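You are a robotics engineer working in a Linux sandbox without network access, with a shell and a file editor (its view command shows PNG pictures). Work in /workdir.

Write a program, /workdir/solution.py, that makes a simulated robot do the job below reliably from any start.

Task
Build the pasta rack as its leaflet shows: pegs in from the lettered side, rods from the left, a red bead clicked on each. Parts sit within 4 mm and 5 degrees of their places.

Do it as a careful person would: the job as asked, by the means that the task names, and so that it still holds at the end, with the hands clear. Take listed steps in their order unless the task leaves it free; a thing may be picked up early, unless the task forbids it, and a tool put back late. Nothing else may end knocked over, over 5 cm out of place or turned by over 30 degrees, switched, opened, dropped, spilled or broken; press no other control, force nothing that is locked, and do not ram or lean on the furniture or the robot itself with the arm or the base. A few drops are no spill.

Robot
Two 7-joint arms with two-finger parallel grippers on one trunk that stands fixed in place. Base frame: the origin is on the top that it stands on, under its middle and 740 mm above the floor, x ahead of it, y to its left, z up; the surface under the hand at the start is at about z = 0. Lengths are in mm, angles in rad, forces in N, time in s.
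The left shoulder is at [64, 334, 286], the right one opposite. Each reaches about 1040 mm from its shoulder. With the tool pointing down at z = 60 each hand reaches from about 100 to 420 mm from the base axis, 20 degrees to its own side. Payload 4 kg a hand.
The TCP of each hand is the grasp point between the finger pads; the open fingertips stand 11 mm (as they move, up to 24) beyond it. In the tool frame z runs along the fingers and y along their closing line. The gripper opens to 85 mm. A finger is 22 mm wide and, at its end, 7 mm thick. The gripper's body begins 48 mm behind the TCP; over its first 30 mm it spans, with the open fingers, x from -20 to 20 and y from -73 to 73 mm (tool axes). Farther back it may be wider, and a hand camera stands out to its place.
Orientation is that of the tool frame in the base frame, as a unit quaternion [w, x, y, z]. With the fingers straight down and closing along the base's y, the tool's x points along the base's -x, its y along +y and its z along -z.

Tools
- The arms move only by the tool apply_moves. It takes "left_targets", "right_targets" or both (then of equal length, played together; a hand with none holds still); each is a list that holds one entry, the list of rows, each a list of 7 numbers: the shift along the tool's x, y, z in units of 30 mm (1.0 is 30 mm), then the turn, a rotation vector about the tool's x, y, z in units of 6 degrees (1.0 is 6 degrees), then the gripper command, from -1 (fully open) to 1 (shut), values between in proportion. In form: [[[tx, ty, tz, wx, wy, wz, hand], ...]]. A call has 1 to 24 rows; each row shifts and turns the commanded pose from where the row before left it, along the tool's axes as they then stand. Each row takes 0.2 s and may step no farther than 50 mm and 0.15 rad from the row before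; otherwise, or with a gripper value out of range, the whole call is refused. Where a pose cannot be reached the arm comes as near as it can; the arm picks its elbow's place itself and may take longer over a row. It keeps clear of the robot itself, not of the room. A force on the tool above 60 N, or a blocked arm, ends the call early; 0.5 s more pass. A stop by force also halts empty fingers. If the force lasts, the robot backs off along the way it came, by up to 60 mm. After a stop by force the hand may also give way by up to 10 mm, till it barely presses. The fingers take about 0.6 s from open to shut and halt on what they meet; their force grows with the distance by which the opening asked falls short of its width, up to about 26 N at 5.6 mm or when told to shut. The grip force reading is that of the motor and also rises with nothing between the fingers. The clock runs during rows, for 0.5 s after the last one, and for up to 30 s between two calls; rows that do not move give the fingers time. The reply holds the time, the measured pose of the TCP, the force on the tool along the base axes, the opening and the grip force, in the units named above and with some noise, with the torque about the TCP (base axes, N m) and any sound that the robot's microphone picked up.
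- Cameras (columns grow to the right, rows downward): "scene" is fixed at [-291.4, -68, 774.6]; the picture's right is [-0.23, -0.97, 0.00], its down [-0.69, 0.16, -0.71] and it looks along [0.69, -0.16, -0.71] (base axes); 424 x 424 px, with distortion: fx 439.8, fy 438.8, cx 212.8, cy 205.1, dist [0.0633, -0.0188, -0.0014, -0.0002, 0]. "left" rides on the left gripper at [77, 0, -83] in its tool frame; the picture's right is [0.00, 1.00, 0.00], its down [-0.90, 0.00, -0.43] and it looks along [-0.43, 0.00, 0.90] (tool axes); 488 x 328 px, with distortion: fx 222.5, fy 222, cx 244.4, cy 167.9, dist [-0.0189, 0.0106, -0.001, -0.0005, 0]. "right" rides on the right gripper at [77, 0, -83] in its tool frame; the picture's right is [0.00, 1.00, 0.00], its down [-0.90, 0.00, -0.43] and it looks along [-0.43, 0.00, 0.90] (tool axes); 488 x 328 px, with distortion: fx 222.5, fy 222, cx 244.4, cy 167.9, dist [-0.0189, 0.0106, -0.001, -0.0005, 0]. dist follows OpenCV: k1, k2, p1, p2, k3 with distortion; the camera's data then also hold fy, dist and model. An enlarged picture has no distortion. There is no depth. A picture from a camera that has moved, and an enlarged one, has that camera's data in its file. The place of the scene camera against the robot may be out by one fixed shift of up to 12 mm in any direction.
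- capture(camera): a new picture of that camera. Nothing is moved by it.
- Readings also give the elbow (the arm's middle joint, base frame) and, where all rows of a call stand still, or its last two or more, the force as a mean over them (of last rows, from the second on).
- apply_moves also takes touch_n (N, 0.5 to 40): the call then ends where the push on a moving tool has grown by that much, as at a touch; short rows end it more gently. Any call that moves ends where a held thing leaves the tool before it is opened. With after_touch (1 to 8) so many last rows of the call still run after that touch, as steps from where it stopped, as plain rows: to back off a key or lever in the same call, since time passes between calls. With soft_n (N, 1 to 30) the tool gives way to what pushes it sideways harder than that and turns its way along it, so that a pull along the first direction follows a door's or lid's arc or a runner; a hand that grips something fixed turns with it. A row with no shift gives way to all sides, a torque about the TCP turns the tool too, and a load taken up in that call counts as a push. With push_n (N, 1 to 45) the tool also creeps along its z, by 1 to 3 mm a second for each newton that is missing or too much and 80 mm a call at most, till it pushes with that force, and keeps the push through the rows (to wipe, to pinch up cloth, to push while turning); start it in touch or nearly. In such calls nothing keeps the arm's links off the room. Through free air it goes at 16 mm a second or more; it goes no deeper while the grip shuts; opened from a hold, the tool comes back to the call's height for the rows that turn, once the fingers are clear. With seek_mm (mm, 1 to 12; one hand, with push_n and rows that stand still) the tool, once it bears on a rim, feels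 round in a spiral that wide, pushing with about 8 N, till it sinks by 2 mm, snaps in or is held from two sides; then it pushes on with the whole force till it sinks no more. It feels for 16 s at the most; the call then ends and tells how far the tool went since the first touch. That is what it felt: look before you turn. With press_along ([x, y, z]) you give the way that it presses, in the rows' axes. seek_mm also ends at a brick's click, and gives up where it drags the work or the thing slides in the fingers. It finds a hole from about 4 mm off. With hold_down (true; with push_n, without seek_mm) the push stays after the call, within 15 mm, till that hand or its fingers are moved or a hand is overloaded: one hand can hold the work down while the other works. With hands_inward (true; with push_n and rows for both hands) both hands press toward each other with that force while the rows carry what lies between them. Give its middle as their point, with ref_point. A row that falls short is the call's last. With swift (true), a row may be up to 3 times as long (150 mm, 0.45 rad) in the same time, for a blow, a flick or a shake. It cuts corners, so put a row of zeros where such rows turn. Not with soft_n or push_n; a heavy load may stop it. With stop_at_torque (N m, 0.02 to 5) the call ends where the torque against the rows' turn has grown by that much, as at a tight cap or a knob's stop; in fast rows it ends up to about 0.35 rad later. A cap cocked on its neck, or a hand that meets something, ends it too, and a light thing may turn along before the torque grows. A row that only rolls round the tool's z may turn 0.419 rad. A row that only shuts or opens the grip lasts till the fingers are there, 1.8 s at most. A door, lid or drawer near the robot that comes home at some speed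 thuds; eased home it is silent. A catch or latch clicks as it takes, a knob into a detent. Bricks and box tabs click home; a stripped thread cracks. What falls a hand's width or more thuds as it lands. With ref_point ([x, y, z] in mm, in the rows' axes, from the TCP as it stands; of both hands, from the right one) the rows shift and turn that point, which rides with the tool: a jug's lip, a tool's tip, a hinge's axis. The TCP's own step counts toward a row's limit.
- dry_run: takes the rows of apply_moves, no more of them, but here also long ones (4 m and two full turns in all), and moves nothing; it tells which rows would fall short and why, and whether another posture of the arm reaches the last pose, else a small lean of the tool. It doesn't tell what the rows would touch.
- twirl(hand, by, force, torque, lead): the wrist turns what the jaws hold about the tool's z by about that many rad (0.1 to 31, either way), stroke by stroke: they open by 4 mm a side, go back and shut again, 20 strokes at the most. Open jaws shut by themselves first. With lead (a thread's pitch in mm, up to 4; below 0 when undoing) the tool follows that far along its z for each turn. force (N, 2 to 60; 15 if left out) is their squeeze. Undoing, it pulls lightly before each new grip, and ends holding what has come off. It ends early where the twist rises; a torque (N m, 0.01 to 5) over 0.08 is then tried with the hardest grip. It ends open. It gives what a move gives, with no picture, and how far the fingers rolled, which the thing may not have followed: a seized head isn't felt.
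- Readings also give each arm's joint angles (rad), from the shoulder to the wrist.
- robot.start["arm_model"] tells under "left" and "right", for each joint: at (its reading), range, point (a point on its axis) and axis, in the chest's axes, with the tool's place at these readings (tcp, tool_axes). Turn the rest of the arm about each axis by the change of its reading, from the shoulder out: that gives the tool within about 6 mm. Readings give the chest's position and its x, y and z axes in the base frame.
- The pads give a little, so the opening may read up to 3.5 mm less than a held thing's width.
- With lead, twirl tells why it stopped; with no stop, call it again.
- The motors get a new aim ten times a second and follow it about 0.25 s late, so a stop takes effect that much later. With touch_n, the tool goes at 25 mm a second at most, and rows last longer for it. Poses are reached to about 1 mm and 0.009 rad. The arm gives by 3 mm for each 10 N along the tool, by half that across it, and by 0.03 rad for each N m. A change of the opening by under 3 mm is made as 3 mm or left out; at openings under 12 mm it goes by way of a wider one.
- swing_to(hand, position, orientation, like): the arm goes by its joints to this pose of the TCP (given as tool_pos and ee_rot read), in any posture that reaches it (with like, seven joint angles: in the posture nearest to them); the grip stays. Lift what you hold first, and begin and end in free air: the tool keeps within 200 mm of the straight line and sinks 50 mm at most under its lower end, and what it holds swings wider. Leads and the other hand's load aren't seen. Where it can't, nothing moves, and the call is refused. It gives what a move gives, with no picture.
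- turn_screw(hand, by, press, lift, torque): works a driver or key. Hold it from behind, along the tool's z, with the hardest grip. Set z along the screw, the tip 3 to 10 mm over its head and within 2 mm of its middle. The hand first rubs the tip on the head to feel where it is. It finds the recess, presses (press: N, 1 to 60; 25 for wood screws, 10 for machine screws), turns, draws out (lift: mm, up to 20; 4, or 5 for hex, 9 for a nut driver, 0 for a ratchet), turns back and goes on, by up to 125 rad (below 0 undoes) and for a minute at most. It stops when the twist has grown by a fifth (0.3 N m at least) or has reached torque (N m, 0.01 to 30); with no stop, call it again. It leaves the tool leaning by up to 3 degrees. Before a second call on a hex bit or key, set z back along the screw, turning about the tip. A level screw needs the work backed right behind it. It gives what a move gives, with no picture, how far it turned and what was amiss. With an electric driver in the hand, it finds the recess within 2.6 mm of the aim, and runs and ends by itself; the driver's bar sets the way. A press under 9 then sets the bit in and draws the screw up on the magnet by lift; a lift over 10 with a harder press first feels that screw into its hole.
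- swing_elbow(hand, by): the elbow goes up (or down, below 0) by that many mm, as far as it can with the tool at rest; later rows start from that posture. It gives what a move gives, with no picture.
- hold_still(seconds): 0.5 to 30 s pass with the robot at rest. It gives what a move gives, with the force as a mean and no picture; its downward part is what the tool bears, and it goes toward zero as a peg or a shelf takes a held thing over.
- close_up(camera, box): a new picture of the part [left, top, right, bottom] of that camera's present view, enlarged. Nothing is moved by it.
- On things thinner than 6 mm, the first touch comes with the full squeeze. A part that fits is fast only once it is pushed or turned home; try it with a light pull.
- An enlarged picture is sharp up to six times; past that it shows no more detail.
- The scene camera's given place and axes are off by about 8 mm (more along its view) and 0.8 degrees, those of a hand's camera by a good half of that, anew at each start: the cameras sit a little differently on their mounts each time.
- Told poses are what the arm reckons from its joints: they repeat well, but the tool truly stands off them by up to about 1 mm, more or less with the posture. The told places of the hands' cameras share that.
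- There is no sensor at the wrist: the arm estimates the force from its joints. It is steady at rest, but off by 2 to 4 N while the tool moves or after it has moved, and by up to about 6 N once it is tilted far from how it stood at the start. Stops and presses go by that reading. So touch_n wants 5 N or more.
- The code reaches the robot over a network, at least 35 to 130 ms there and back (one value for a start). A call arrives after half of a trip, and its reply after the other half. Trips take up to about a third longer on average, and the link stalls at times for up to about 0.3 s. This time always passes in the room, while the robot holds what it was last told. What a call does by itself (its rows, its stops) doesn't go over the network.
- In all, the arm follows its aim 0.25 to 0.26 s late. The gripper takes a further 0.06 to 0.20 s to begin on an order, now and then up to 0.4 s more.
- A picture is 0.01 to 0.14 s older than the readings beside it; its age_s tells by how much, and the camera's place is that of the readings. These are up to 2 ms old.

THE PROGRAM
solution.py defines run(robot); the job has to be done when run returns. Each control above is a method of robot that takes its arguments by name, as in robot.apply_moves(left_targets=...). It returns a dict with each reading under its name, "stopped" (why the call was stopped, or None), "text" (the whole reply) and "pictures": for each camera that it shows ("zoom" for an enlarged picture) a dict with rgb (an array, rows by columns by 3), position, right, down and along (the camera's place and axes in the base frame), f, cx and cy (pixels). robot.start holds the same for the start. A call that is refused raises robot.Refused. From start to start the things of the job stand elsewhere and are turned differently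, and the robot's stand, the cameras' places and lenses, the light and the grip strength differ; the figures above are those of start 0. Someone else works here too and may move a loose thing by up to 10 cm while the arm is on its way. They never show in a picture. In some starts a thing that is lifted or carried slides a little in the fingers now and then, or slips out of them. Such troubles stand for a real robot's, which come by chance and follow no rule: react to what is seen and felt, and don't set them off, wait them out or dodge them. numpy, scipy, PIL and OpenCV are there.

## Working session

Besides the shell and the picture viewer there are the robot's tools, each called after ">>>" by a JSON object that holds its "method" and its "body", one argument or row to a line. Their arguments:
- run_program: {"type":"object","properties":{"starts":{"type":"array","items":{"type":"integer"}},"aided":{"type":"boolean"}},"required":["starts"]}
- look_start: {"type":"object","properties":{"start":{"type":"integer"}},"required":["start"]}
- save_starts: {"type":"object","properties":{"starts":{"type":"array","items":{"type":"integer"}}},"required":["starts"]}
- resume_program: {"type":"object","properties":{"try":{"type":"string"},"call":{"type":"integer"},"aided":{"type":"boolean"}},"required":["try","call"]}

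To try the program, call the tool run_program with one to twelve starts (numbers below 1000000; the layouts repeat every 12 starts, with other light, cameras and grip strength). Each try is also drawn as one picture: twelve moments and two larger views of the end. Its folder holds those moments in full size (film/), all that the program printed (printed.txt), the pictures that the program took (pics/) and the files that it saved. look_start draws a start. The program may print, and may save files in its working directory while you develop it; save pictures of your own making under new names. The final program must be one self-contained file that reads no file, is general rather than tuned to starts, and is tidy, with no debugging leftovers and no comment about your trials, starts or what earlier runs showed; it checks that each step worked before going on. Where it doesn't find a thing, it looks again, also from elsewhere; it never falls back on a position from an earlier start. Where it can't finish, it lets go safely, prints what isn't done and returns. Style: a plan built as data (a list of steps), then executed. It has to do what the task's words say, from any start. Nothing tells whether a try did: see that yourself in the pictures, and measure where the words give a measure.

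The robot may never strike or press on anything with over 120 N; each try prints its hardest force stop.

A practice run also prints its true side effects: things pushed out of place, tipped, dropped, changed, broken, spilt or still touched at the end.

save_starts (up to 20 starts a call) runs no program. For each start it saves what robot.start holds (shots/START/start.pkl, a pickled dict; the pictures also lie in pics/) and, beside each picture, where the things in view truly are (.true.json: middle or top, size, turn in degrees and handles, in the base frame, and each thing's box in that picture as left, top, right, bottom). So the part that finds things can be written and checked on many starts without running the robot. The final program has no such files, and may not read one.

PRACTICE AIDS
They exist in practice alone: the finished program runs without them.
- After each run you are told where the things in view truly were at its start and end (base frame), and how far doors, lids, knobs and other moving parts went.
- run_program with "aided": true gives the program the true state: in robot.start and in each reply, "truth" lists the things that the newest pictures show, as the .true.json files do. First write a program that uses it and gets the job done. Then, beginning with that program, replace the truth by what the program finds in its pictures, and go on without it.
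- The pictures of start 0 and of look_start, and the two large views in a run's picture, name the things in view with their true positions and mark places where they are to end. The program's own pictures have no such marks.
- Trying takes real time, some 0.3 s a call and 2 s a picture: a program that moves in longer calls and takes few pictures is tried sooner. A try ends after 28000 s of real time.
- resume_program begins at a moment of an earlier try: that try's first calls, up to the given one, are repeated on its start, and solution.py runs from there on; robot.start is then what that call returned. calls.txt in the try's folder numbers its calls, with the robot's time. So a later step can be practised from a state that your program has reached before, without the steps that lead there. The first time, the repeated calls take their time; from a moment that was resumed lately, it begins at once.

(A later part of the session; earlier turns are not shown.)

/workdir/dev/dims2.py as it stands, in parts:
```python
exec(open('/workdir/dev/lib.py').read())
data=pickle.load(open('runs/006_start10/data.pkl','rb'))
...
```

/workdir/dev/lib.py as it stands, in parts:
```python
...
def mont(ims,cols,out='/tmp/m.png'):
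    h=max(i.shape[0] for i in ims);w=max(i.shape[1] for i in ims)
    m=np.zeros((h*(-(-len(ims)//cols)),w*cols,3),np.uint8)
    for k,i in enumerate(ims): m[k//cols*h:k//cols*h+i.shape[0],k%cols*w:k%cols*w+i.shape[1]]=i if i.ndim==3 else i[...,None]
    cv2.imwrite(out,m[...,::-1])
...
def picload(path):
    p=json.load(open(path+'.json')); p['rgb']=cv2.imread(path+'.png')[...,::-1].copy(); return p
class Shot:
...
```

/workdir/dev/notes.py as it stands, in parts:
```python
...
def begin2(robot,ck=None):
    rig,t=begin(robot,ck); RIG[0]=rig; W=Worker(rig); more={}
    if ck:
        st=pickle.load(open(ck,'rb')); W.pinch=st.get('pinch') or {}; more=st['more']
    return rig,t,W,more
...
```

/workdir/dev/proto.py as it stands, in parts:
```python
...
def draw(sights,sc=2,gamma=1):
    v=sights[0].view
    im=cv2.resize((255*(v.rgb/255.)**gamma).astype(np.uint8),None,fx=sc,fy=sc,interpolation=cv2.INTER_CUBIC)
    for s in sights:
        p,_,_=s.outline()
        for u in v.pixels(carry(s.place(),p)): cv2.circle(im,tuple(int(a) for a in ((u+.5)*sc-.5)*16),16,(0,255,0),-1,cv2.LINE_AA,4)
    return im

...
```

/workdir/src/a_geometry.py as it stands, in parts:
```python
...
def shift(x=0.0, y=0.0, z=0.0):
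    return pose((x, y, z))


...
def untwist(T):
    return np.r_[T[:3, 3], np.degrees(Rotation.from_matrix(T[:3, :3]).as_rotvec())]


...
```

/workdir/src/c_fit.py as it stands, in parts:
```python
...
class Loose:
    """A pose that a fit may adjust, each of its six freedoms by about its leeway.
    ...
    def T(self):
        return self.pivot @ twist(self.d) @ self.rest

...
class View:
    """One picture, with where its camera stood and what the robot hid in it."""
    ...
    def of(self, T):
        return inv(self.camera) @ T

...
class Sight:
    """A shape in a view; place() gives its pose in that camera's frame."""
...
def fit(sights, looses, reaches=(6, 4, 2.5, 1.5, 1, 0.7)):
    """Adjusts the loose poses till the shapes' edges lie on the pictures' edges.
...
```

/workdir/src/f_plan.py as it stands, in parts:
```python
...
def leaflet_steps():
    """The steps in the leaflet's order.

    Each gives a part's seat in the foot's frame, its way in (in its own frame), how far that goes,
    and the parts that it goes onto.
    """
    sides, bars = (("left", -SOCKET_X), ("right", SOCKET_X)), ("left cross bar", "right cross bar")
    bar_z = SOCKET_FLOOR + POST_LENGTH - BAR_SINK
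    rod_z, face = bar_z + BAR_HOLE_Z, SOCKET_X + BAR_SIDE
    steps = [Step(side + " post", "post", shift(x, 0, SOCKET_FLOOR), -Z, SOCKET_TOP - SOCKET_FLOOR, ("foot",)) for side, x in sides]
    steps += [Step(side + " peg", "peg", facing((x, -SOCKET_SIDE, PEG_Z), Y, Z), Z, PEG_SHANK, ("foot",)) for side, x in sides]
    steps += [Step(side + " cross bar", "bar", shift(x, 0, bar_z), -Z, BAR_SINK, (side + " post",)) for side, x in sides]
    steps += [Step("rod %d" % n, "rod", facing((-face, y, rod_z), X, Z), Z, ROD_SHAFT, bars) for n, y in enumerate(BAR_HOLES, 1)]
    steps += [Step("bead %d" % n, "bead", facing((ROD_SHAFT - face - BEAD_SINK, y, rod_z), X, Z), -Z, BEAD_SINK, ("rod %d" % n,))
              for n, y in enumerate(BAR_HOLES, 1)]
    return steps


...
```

View /workdir/runs/025_start10/film.png

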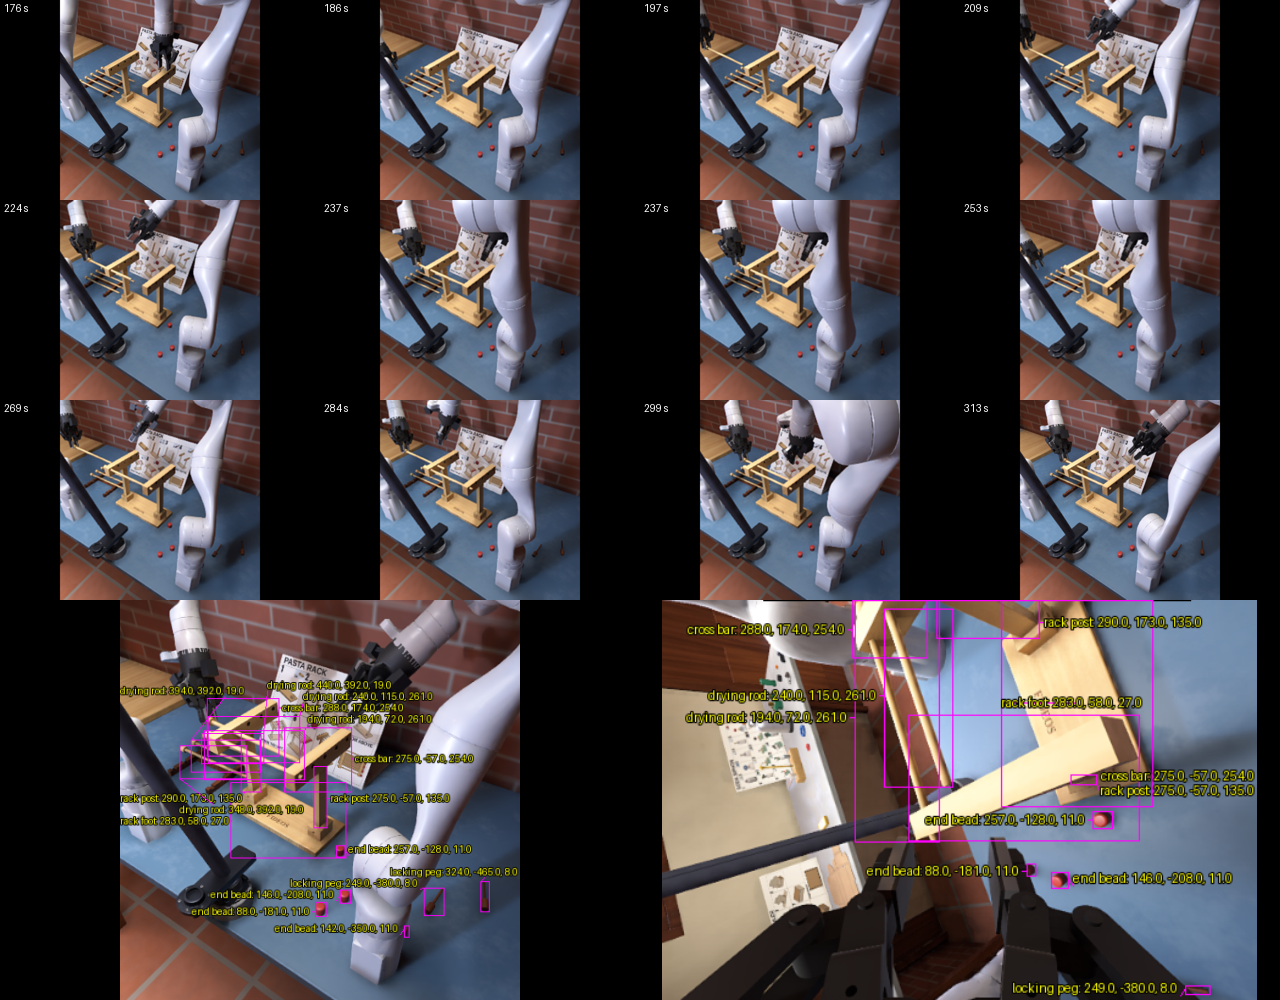

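```bash
cd /workdir/runs/025_start10 && python3 ../../dev/mont.py /tmp/m.png 2 0 0.7 ov_205_first_rod.png ov_205_second_rod.png ov_205_two_bar.png ov_212_measure_bar.png ov_219_first_rod.png ov_219_two_bar.png; cat ../../dev/mont.py; ls pics | tail -30
```

```text
import sys,numpy as np
from PIL import Image
# mont.py out cols flip scale files...
out,cols,flip,sc=sys.argv[1],int(sys.argv[2]),int(sys.argv[3]),float(sys.argv[4])
ims=[Image.open(f).convert('RGB') for f in sys.argv[5:]]
if flip: ims=[i.rotate(180) for i in ims]
ims=[i.resize((int(i.width*sc),int(i.height*sc)),Image.LANCZOS) for i in ims]
w=max(i.width for i in ims);h=max(i.height for i in ims)
m=Image.new('RGB',(w*cols,h*((len(ims)+cols-1)//cols)))
for k,i in enumerate(ims): m.paste(i,(k%cols*w,k//cols*h))
m.save(out)
200_zoom.json
200_zoom.png
206_zoom.json
206_zoom.png
212_zoom.json
212_zoom.png
215_zoom.json
215_zoom.png
216_zoom.json
216_zoom.png
222_zoom.json
222_zoom.png
225_zoom.json
225_zoom.png
227_zoom.json
227_zoom.png
231_zoom.json
231_zoom.png
235_zoom.json
235_zoom.png
236_zoom.json
236_zoom.png
242_zoom.json
242_zoom.png
244_zoom.json
244_zoom.png
246_zoom.json
246_zoom.png
249_zoom.json
249_zoom.png
```

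View /tmp/m.png

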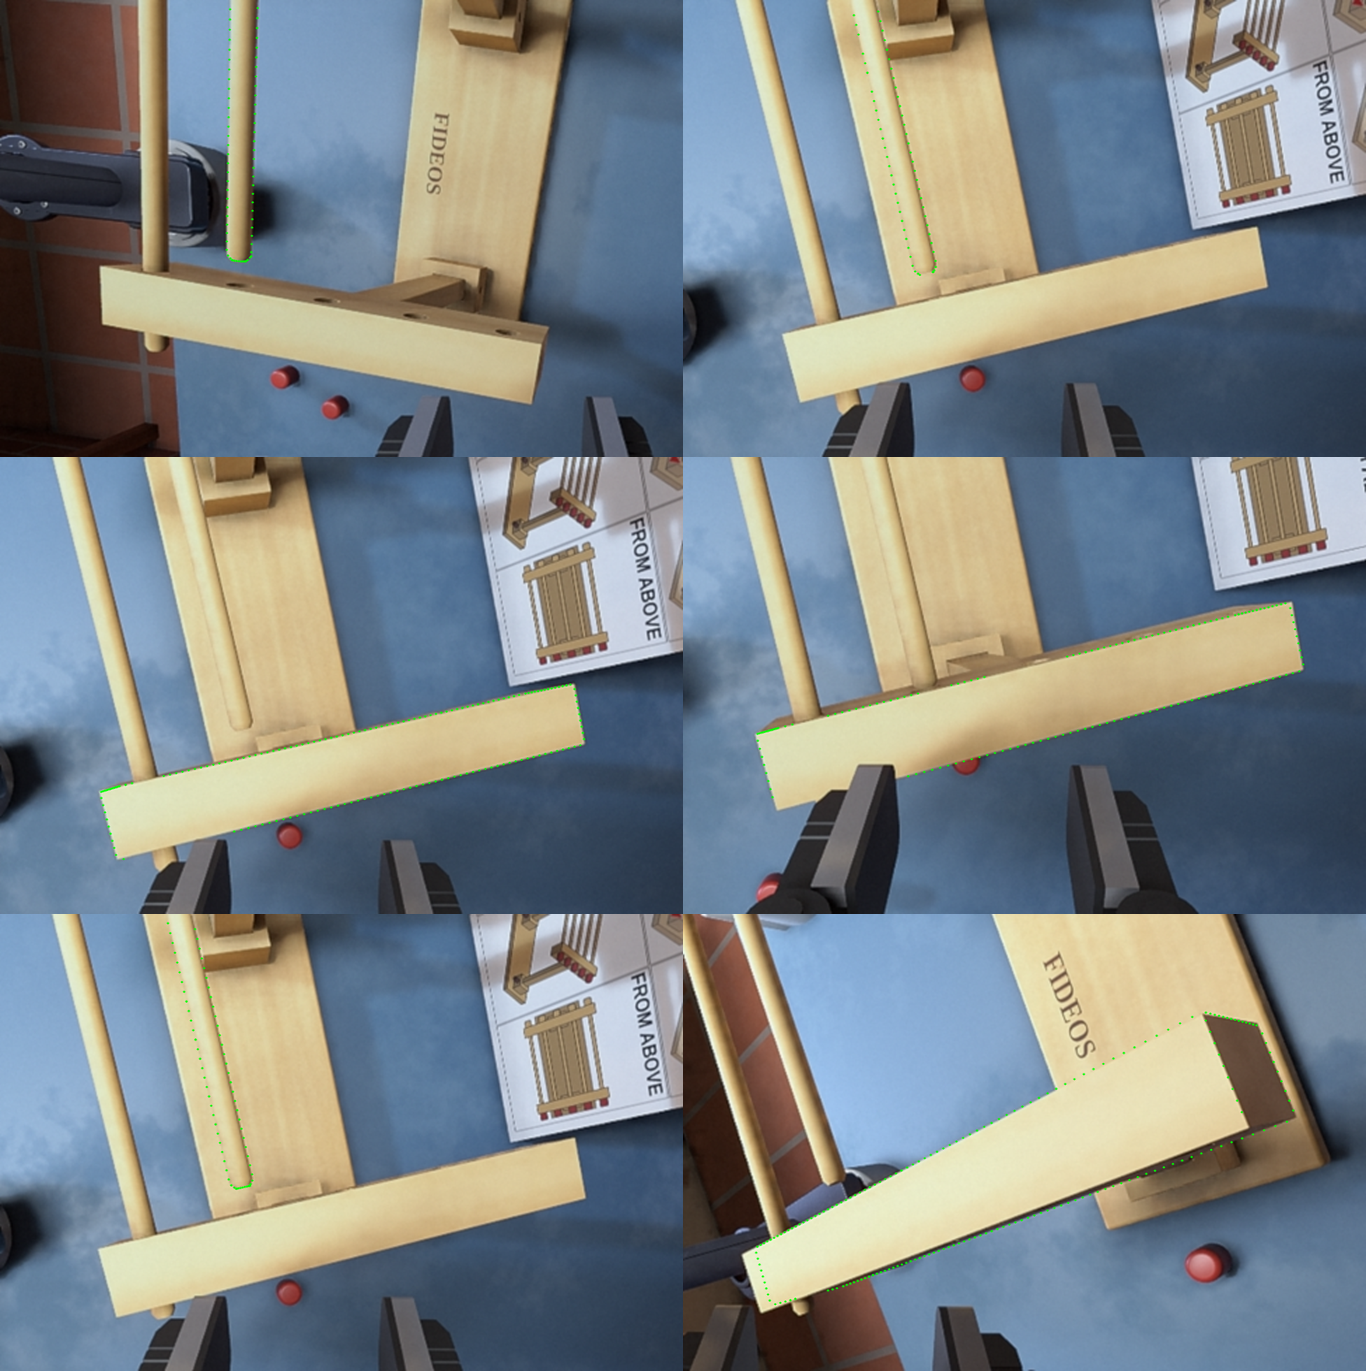

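```bash
cd /workdir && cat dev/lib.py; tail -12 runs/025_start10/calls.txt | cut -c1-200; cat runs/025_start10/pics/249_zoom.json; cat dev/x2.py | head -40
```

```text
import glob,pickle,sys,time,json
for _f in sorted(glob.glob('/workdir/src/*.py')): exec(compile(open(_f).read(),_f,'exec'))
np.set_printoptions(precision=2, suppress=True, linewidth=170)
def draw(sights,sc=2,gamma=1):
    v=sights[0].view
    im=cv2.resize((255*(v.rgb/255.)**gamma).astype(np.uint8),None,fx=sc,fy=sc,interpolation=cv2.INTER_CUBIC)
    for s in sights:
        p,_,_=s.outline()
        for u in v.pixels(carry(s.place(),p)): cv2.circle(im,tuple(int(a) for a in ((u+.5)*sc-.5)*16),16,(0,255,0),-1,cv2.LINE_AA,4)
        if hasattr(s,'target'):
            for u,e in zip(s.target,s.errors()):
                if abs(e)>1: cv2.circle(im,tuple(int(a) for a in ((u+.5)*sc-.5)*16),16,(255,0,255),-1,cv2.LINE_AA,4)
    return im
def mont(ims,cols,out='/tmp/m.png'):
    h=max(i.shape[0] for i in ims);w=max(i.shape[1] for i in ims)
    m=np.zeros((h*(-(-len(ims)//cols)),w*cols,3),np.uint8)
    for k,i in enumerate(ims): m[k//cols*h:k//cols*h+i.shape[0],k%cols*w:k%cols*w+i.shape[1]]=i if i.ndim==3 else i[...,None]
    cv2.imwrite(out,m[...,::-1])
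def dimfit(sights,looses,make,dims,names,reaches=(2,1,1,.7,.7),sig=3):
    """joint fit of poses and dimensions (dev only)"""
    dims=np.array(dims,float)
    for reach in reaches:
        for s in sights: s.shape=make(dims)[s.key]
        fit(sights,looses,(reach,))
        for s in sights: s.match(reach)
        free=[(l,k) for l in looses for k in range(6) if l.leeway[k]>0]
        err=lambda: np.concatenate([s.errors() for s in sights]); e=err(); J=[]
        for l,k in free:
            l.d[k]+=.01;J.append((err()-e)/.01);l.d[k]-=.01
        for k in range(len(dims)):
            d=dims.copy();d[k]+=.002;new=make(d);col=[]
            for s in sights:
                eye=inv(s.place())[:3,3]
                P=np.vstack([new[s.key].marks[:,:3],new[s.key].outline(eye)[0]])
                if not len(s.points): continue
                from scipy.spatial import cKDTree
                idx=cKDTree(P).query(s.points)[1]; old=s.points; e0=s.errors(); ok=np.linalg.norm(P[idx]-old,axis=1)<.01
                s.points=P[idx]; col.append((s.errors()-e0)/.002*ok); s.points=old
            J.append(np.concatenate(col))
        J=np.array(J).T; lee=np.r_[[l.leeway[k] for l,k in free],[sig]*len(dims)]; now=np.r_[[l.d[k] for l,k in free],np.zeros(len(dims))]
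        sc=np.concatenate([np.full(len(s.points),s.scale) for s in sights]);tr=np.concatenate([s.trust for s in sights]); st=np.zeros(len(lee))
        for sh in (1,.6,.4,.3,.25):
            w=tr/(1.5+.6*sc)**2/(1+((e+J@st)/np.maximum(sh*reach*sc,.6))**2)**2
            H=J.T@(J*w[:,None])+np.diag(lee**-2); st=-np.linalg.solve(H,J.T@(w*e)+now/lee**2)
        for (l,k),c in zip(free,st): l.d[k]+=c
        dims+=st[len(free):]
    for s in sights: s.shape=make(dims)[s.key]
    print('support',fit(sights,looses,(.7,)))
    for n,d,s in zip(names,dims,np.sqrt(np.diag(np.linalg.inv(H)))[len(free):]): print('  %s %.2f +- %.2f'%(n,d,s))
    return dims
def vload(d):
    v=View.__new__(View); v.__dict__.update(d); v.mount=Loose(d['mount'],[0]*6); v.slack=Loose(np.eye(4),(0.3,0.3,0.3,.06,.06,.06)); return v
def picload(path):
    p=json.load(open(path+'.json')); p['rgb']=cv2.imread(path+'.png')[...,::-1].copy(); return p
class Shot:
    Refused=Exception
    def __init__(s,n): s.start=pickle.load(open('/workdir/shots/%d/start.pkl'%n,'rb'))
201 301.4 s apply_moves
202 302.2 s apply_moves
203 303.1 s apply_moves
204 304.7 s apply_moves
205 304.8 s close_up
206 307.1 s apply_moves
207 307.2 s close_up
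208 308.2 s apply_moves
209 308.4 s close_up
210 311.3 s swing_to
211 312.5 s hold_still
212 312.6 s close_up
{"position": [418.2, -84.5, 438.6], "right": [0.6117, -0.3589, -0.705], "down": [-0.3425, -0.9235, 0.1729], "along": [-0.7131, 0.1357, -0.6878], "f": 464.2, "cx": 130.6, "cy": 225.3, "age_s": 0.032}def post_in(rig,t,post,sx,flip,off):
    hand='right'; foot=t[0]
    G=facing((17.7,0,85),-X-Z,X-Z)
    pick(rig,hand,post,G,55,(0.3,4,4,3,.2,.2))
    see_held(rig,hand,(1.5,1,1.5,1,1.5,.5),points=[(0,0,0),(0,0,80)])
    goal=lambda h: foot.T@shift(sx*SOCKET_X,0,SOCKET_TOP+h)@turn(Z,flip)@inv(rig.load[hand][1])
    sp=rig.space(hand,load=rig.load[hand],partner=rig.body('left'))
    w=rig.way(hand,[goal(40),goal(6)],sp); print('place way',w and w.cost)
    rig.travel(w); rig.slide(hand,goal(12),step=10); say(rig,'above',hand)
    v=see(rig,hand,foot,(2,2,.2,.1,.1,1),points=[(sx*SOCKET_X+a,b,c) for a in (-30,30) for b in (-40,40) for c in (18,90)],screens=[(post.shape,rig.tool(hand)@rig.load[hand][1],2)])
    v=see_held(rig,hand,(1.5,1,1.5,1,1.5,.5),points=[(0,0,0),(0,0,80)])
    rig.slide(hand,trim(rig,hand,v,moved(goal(3),off)),step=5); say(rig,'ready',hand)
    v=rig.look(hand); print('error',untwist(inv(goal(3)@rig.load[hand][1])@v.tool@rig.load[hand][1]))
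    save(rig,'post%d'%sx)
    press(rig,hand,-Z,push_n=15,seek_mm=3); say(rig,'seek',hand)
    v=rig.look(hand); print('post in foot',untwist(inv(foot.T@turn(Z,flip))@v.tool@rig.load[hand][1]))
    post.T=v.tool@rig.load[hand][1]
    rig.grip(hand,50); rig.load[hand]=None
    rig.slide(hand,rig.aim[hand]@shift(z=-70)); say(rig,'away',hand)
    rig.look(hand)
    see(rig,hand,post,(2,2,3,1,1,1))
def run(robot):
    rig,t=begin(robot)
    watch(rig,'left',(283,170,0),(0,0,-1),330)
    see(rig,'left',t[0],(2,2,.2,.1,.1,1))
    watch(rig,'left',(350,560,0),(0,0,-1),450)
    post_in(rig,t,t[1],1,180,np.zeros(3))
    save(rig,'end')
```

```bash
cd /workdir && cat > /tmp/a.py <<'E'
exec(open('/workdir/dev/lib.py').read()); exec(open('/workdir/dev/proto.py').read().replace('def draw','def draw2')); exec(open('/workdir/dev/notes.py').read())
rig,t,W,more=begin2(Shot(10),'/workdir/runs/025_start10/ck_done6.pkl')
bar=t[more['rack']['right cross bar']]; foot=t[0]; print(untwist(bar.T),untwist(foot.T))
ims=[]
for n in (231,235,236,244,246,249):
    p=picload('/workdir/runs/025_start10/pics/%d_zoom'%n); v=View(p,rig.mounts['right'],'right',rig.lens['right'],85)
    best=None
    for z in (-6,-3,0,3,6):
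        l=Loose(bar.T,(4,4,4,1,1,1),bar.T@shift(z=31),(0,0,z,0,0,0)); s=Sight(v,bar.shape,lambda l=l:v.of(l.T)); r=fit([s],[l])
        if not best or r.support+r.weakest>best[0].support+best[0].weakest: best=r,l,s
    lf=Loose(foot.T,(4,4,4,1,1,1)); sf=Sight(v,foot.shape,lambda:v.of(lf.T),[(bar.shape,lambda:v.of(bar.T),2)]); rf=fit([sf],[lf])
    print(n,best[0],best[1].d,best[1].doubt,'foot',np.round(rf,2),lf.d)
    ims.append(draw([best[2],sf],1.4))
mont(ims,2)
E
python3 /tmp/a.py
```

```text
[275.19 -57.47 231.87  -0.2   -0.13 -92.81] [283.18  57.69  -0.02  -0.02  -0.02 -93.77]
231 Fit(support=np.float64(0.8788574863754819), weakest=np.float64(0.8198953141839757), count=361) [-0.33  0.05  0.18  0.16 -0.27 -0.32] [0.25 0.44 0.86 0.5  0.37 0.16] foot [  0.76   0.42 377.  ] [-1.77 -3.75 -8.98 -1.02  0.1  -0.25]
235 Fit(support=np.float64(0.9988496790387191), weakest=np.float64(0.9964905303840916), count=186) [ 0.55 -0.08 -0.55  0.44 -1.49 -0.46] [0.18 0.5  1.04 0.82 0.39 0.12] foot [  0.92   0.56 235.  ] [ 1.12 -0.45 -1.85 -0.23  0.16 -0.12]
236 Fit(support=np.float64(0.9981417891897049), weakest=np.float64(0.9935708076288376), count=186) [ 0.58 -0.1  -0.55  0.37 -1.57 -0.5 ] [0.17 0.48 1.   0.8  0.36 0.11] foot [  0.93   0.36 114.  ] [ 1.42 -0.52 -2.02 -0.11  0.12 -0.11]
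244 Fit(support=np.float64(0.9958169117132132), weakest=np.float64(0.9843398169933307), count=186) [ 0.35 -0.1  -0.55  0.4  -1.62 -0.11] [0.17 0.47 0.99 0.8  0.36 0.11] foot [  0.93   0.47 102.  ] [ 1.62 -0.47 -2.04 -0.09  0.14 -0.12]
246 Fit(support=np.float64(0.9954274168705988), weakest=np.float64(0.9840580328571611), count=186) [ 0.41 -0.04 -0.53  0.42 -1.55 -0.08] [0.18 0.5  1.05 0.82 0.39 0.12] foot [  0.92   0.55 231.  ] [ 1.02 -0.38 -1.93 -0.26  0.15 -0.12]
249 Fit(support=np.float64(0.9403932790884847), weakest=np.float64(0.7946517572834387), count=195) [-0.1   0.4  -0.42 -0.14  0.08 -0.08] [0.21 0.35 0.93 0.33 0.4  0.13] foot [  0.99   0.95 231.  ] [ 0.54 -0.86 -0.61 -0.23  0.18 -0.05]
```

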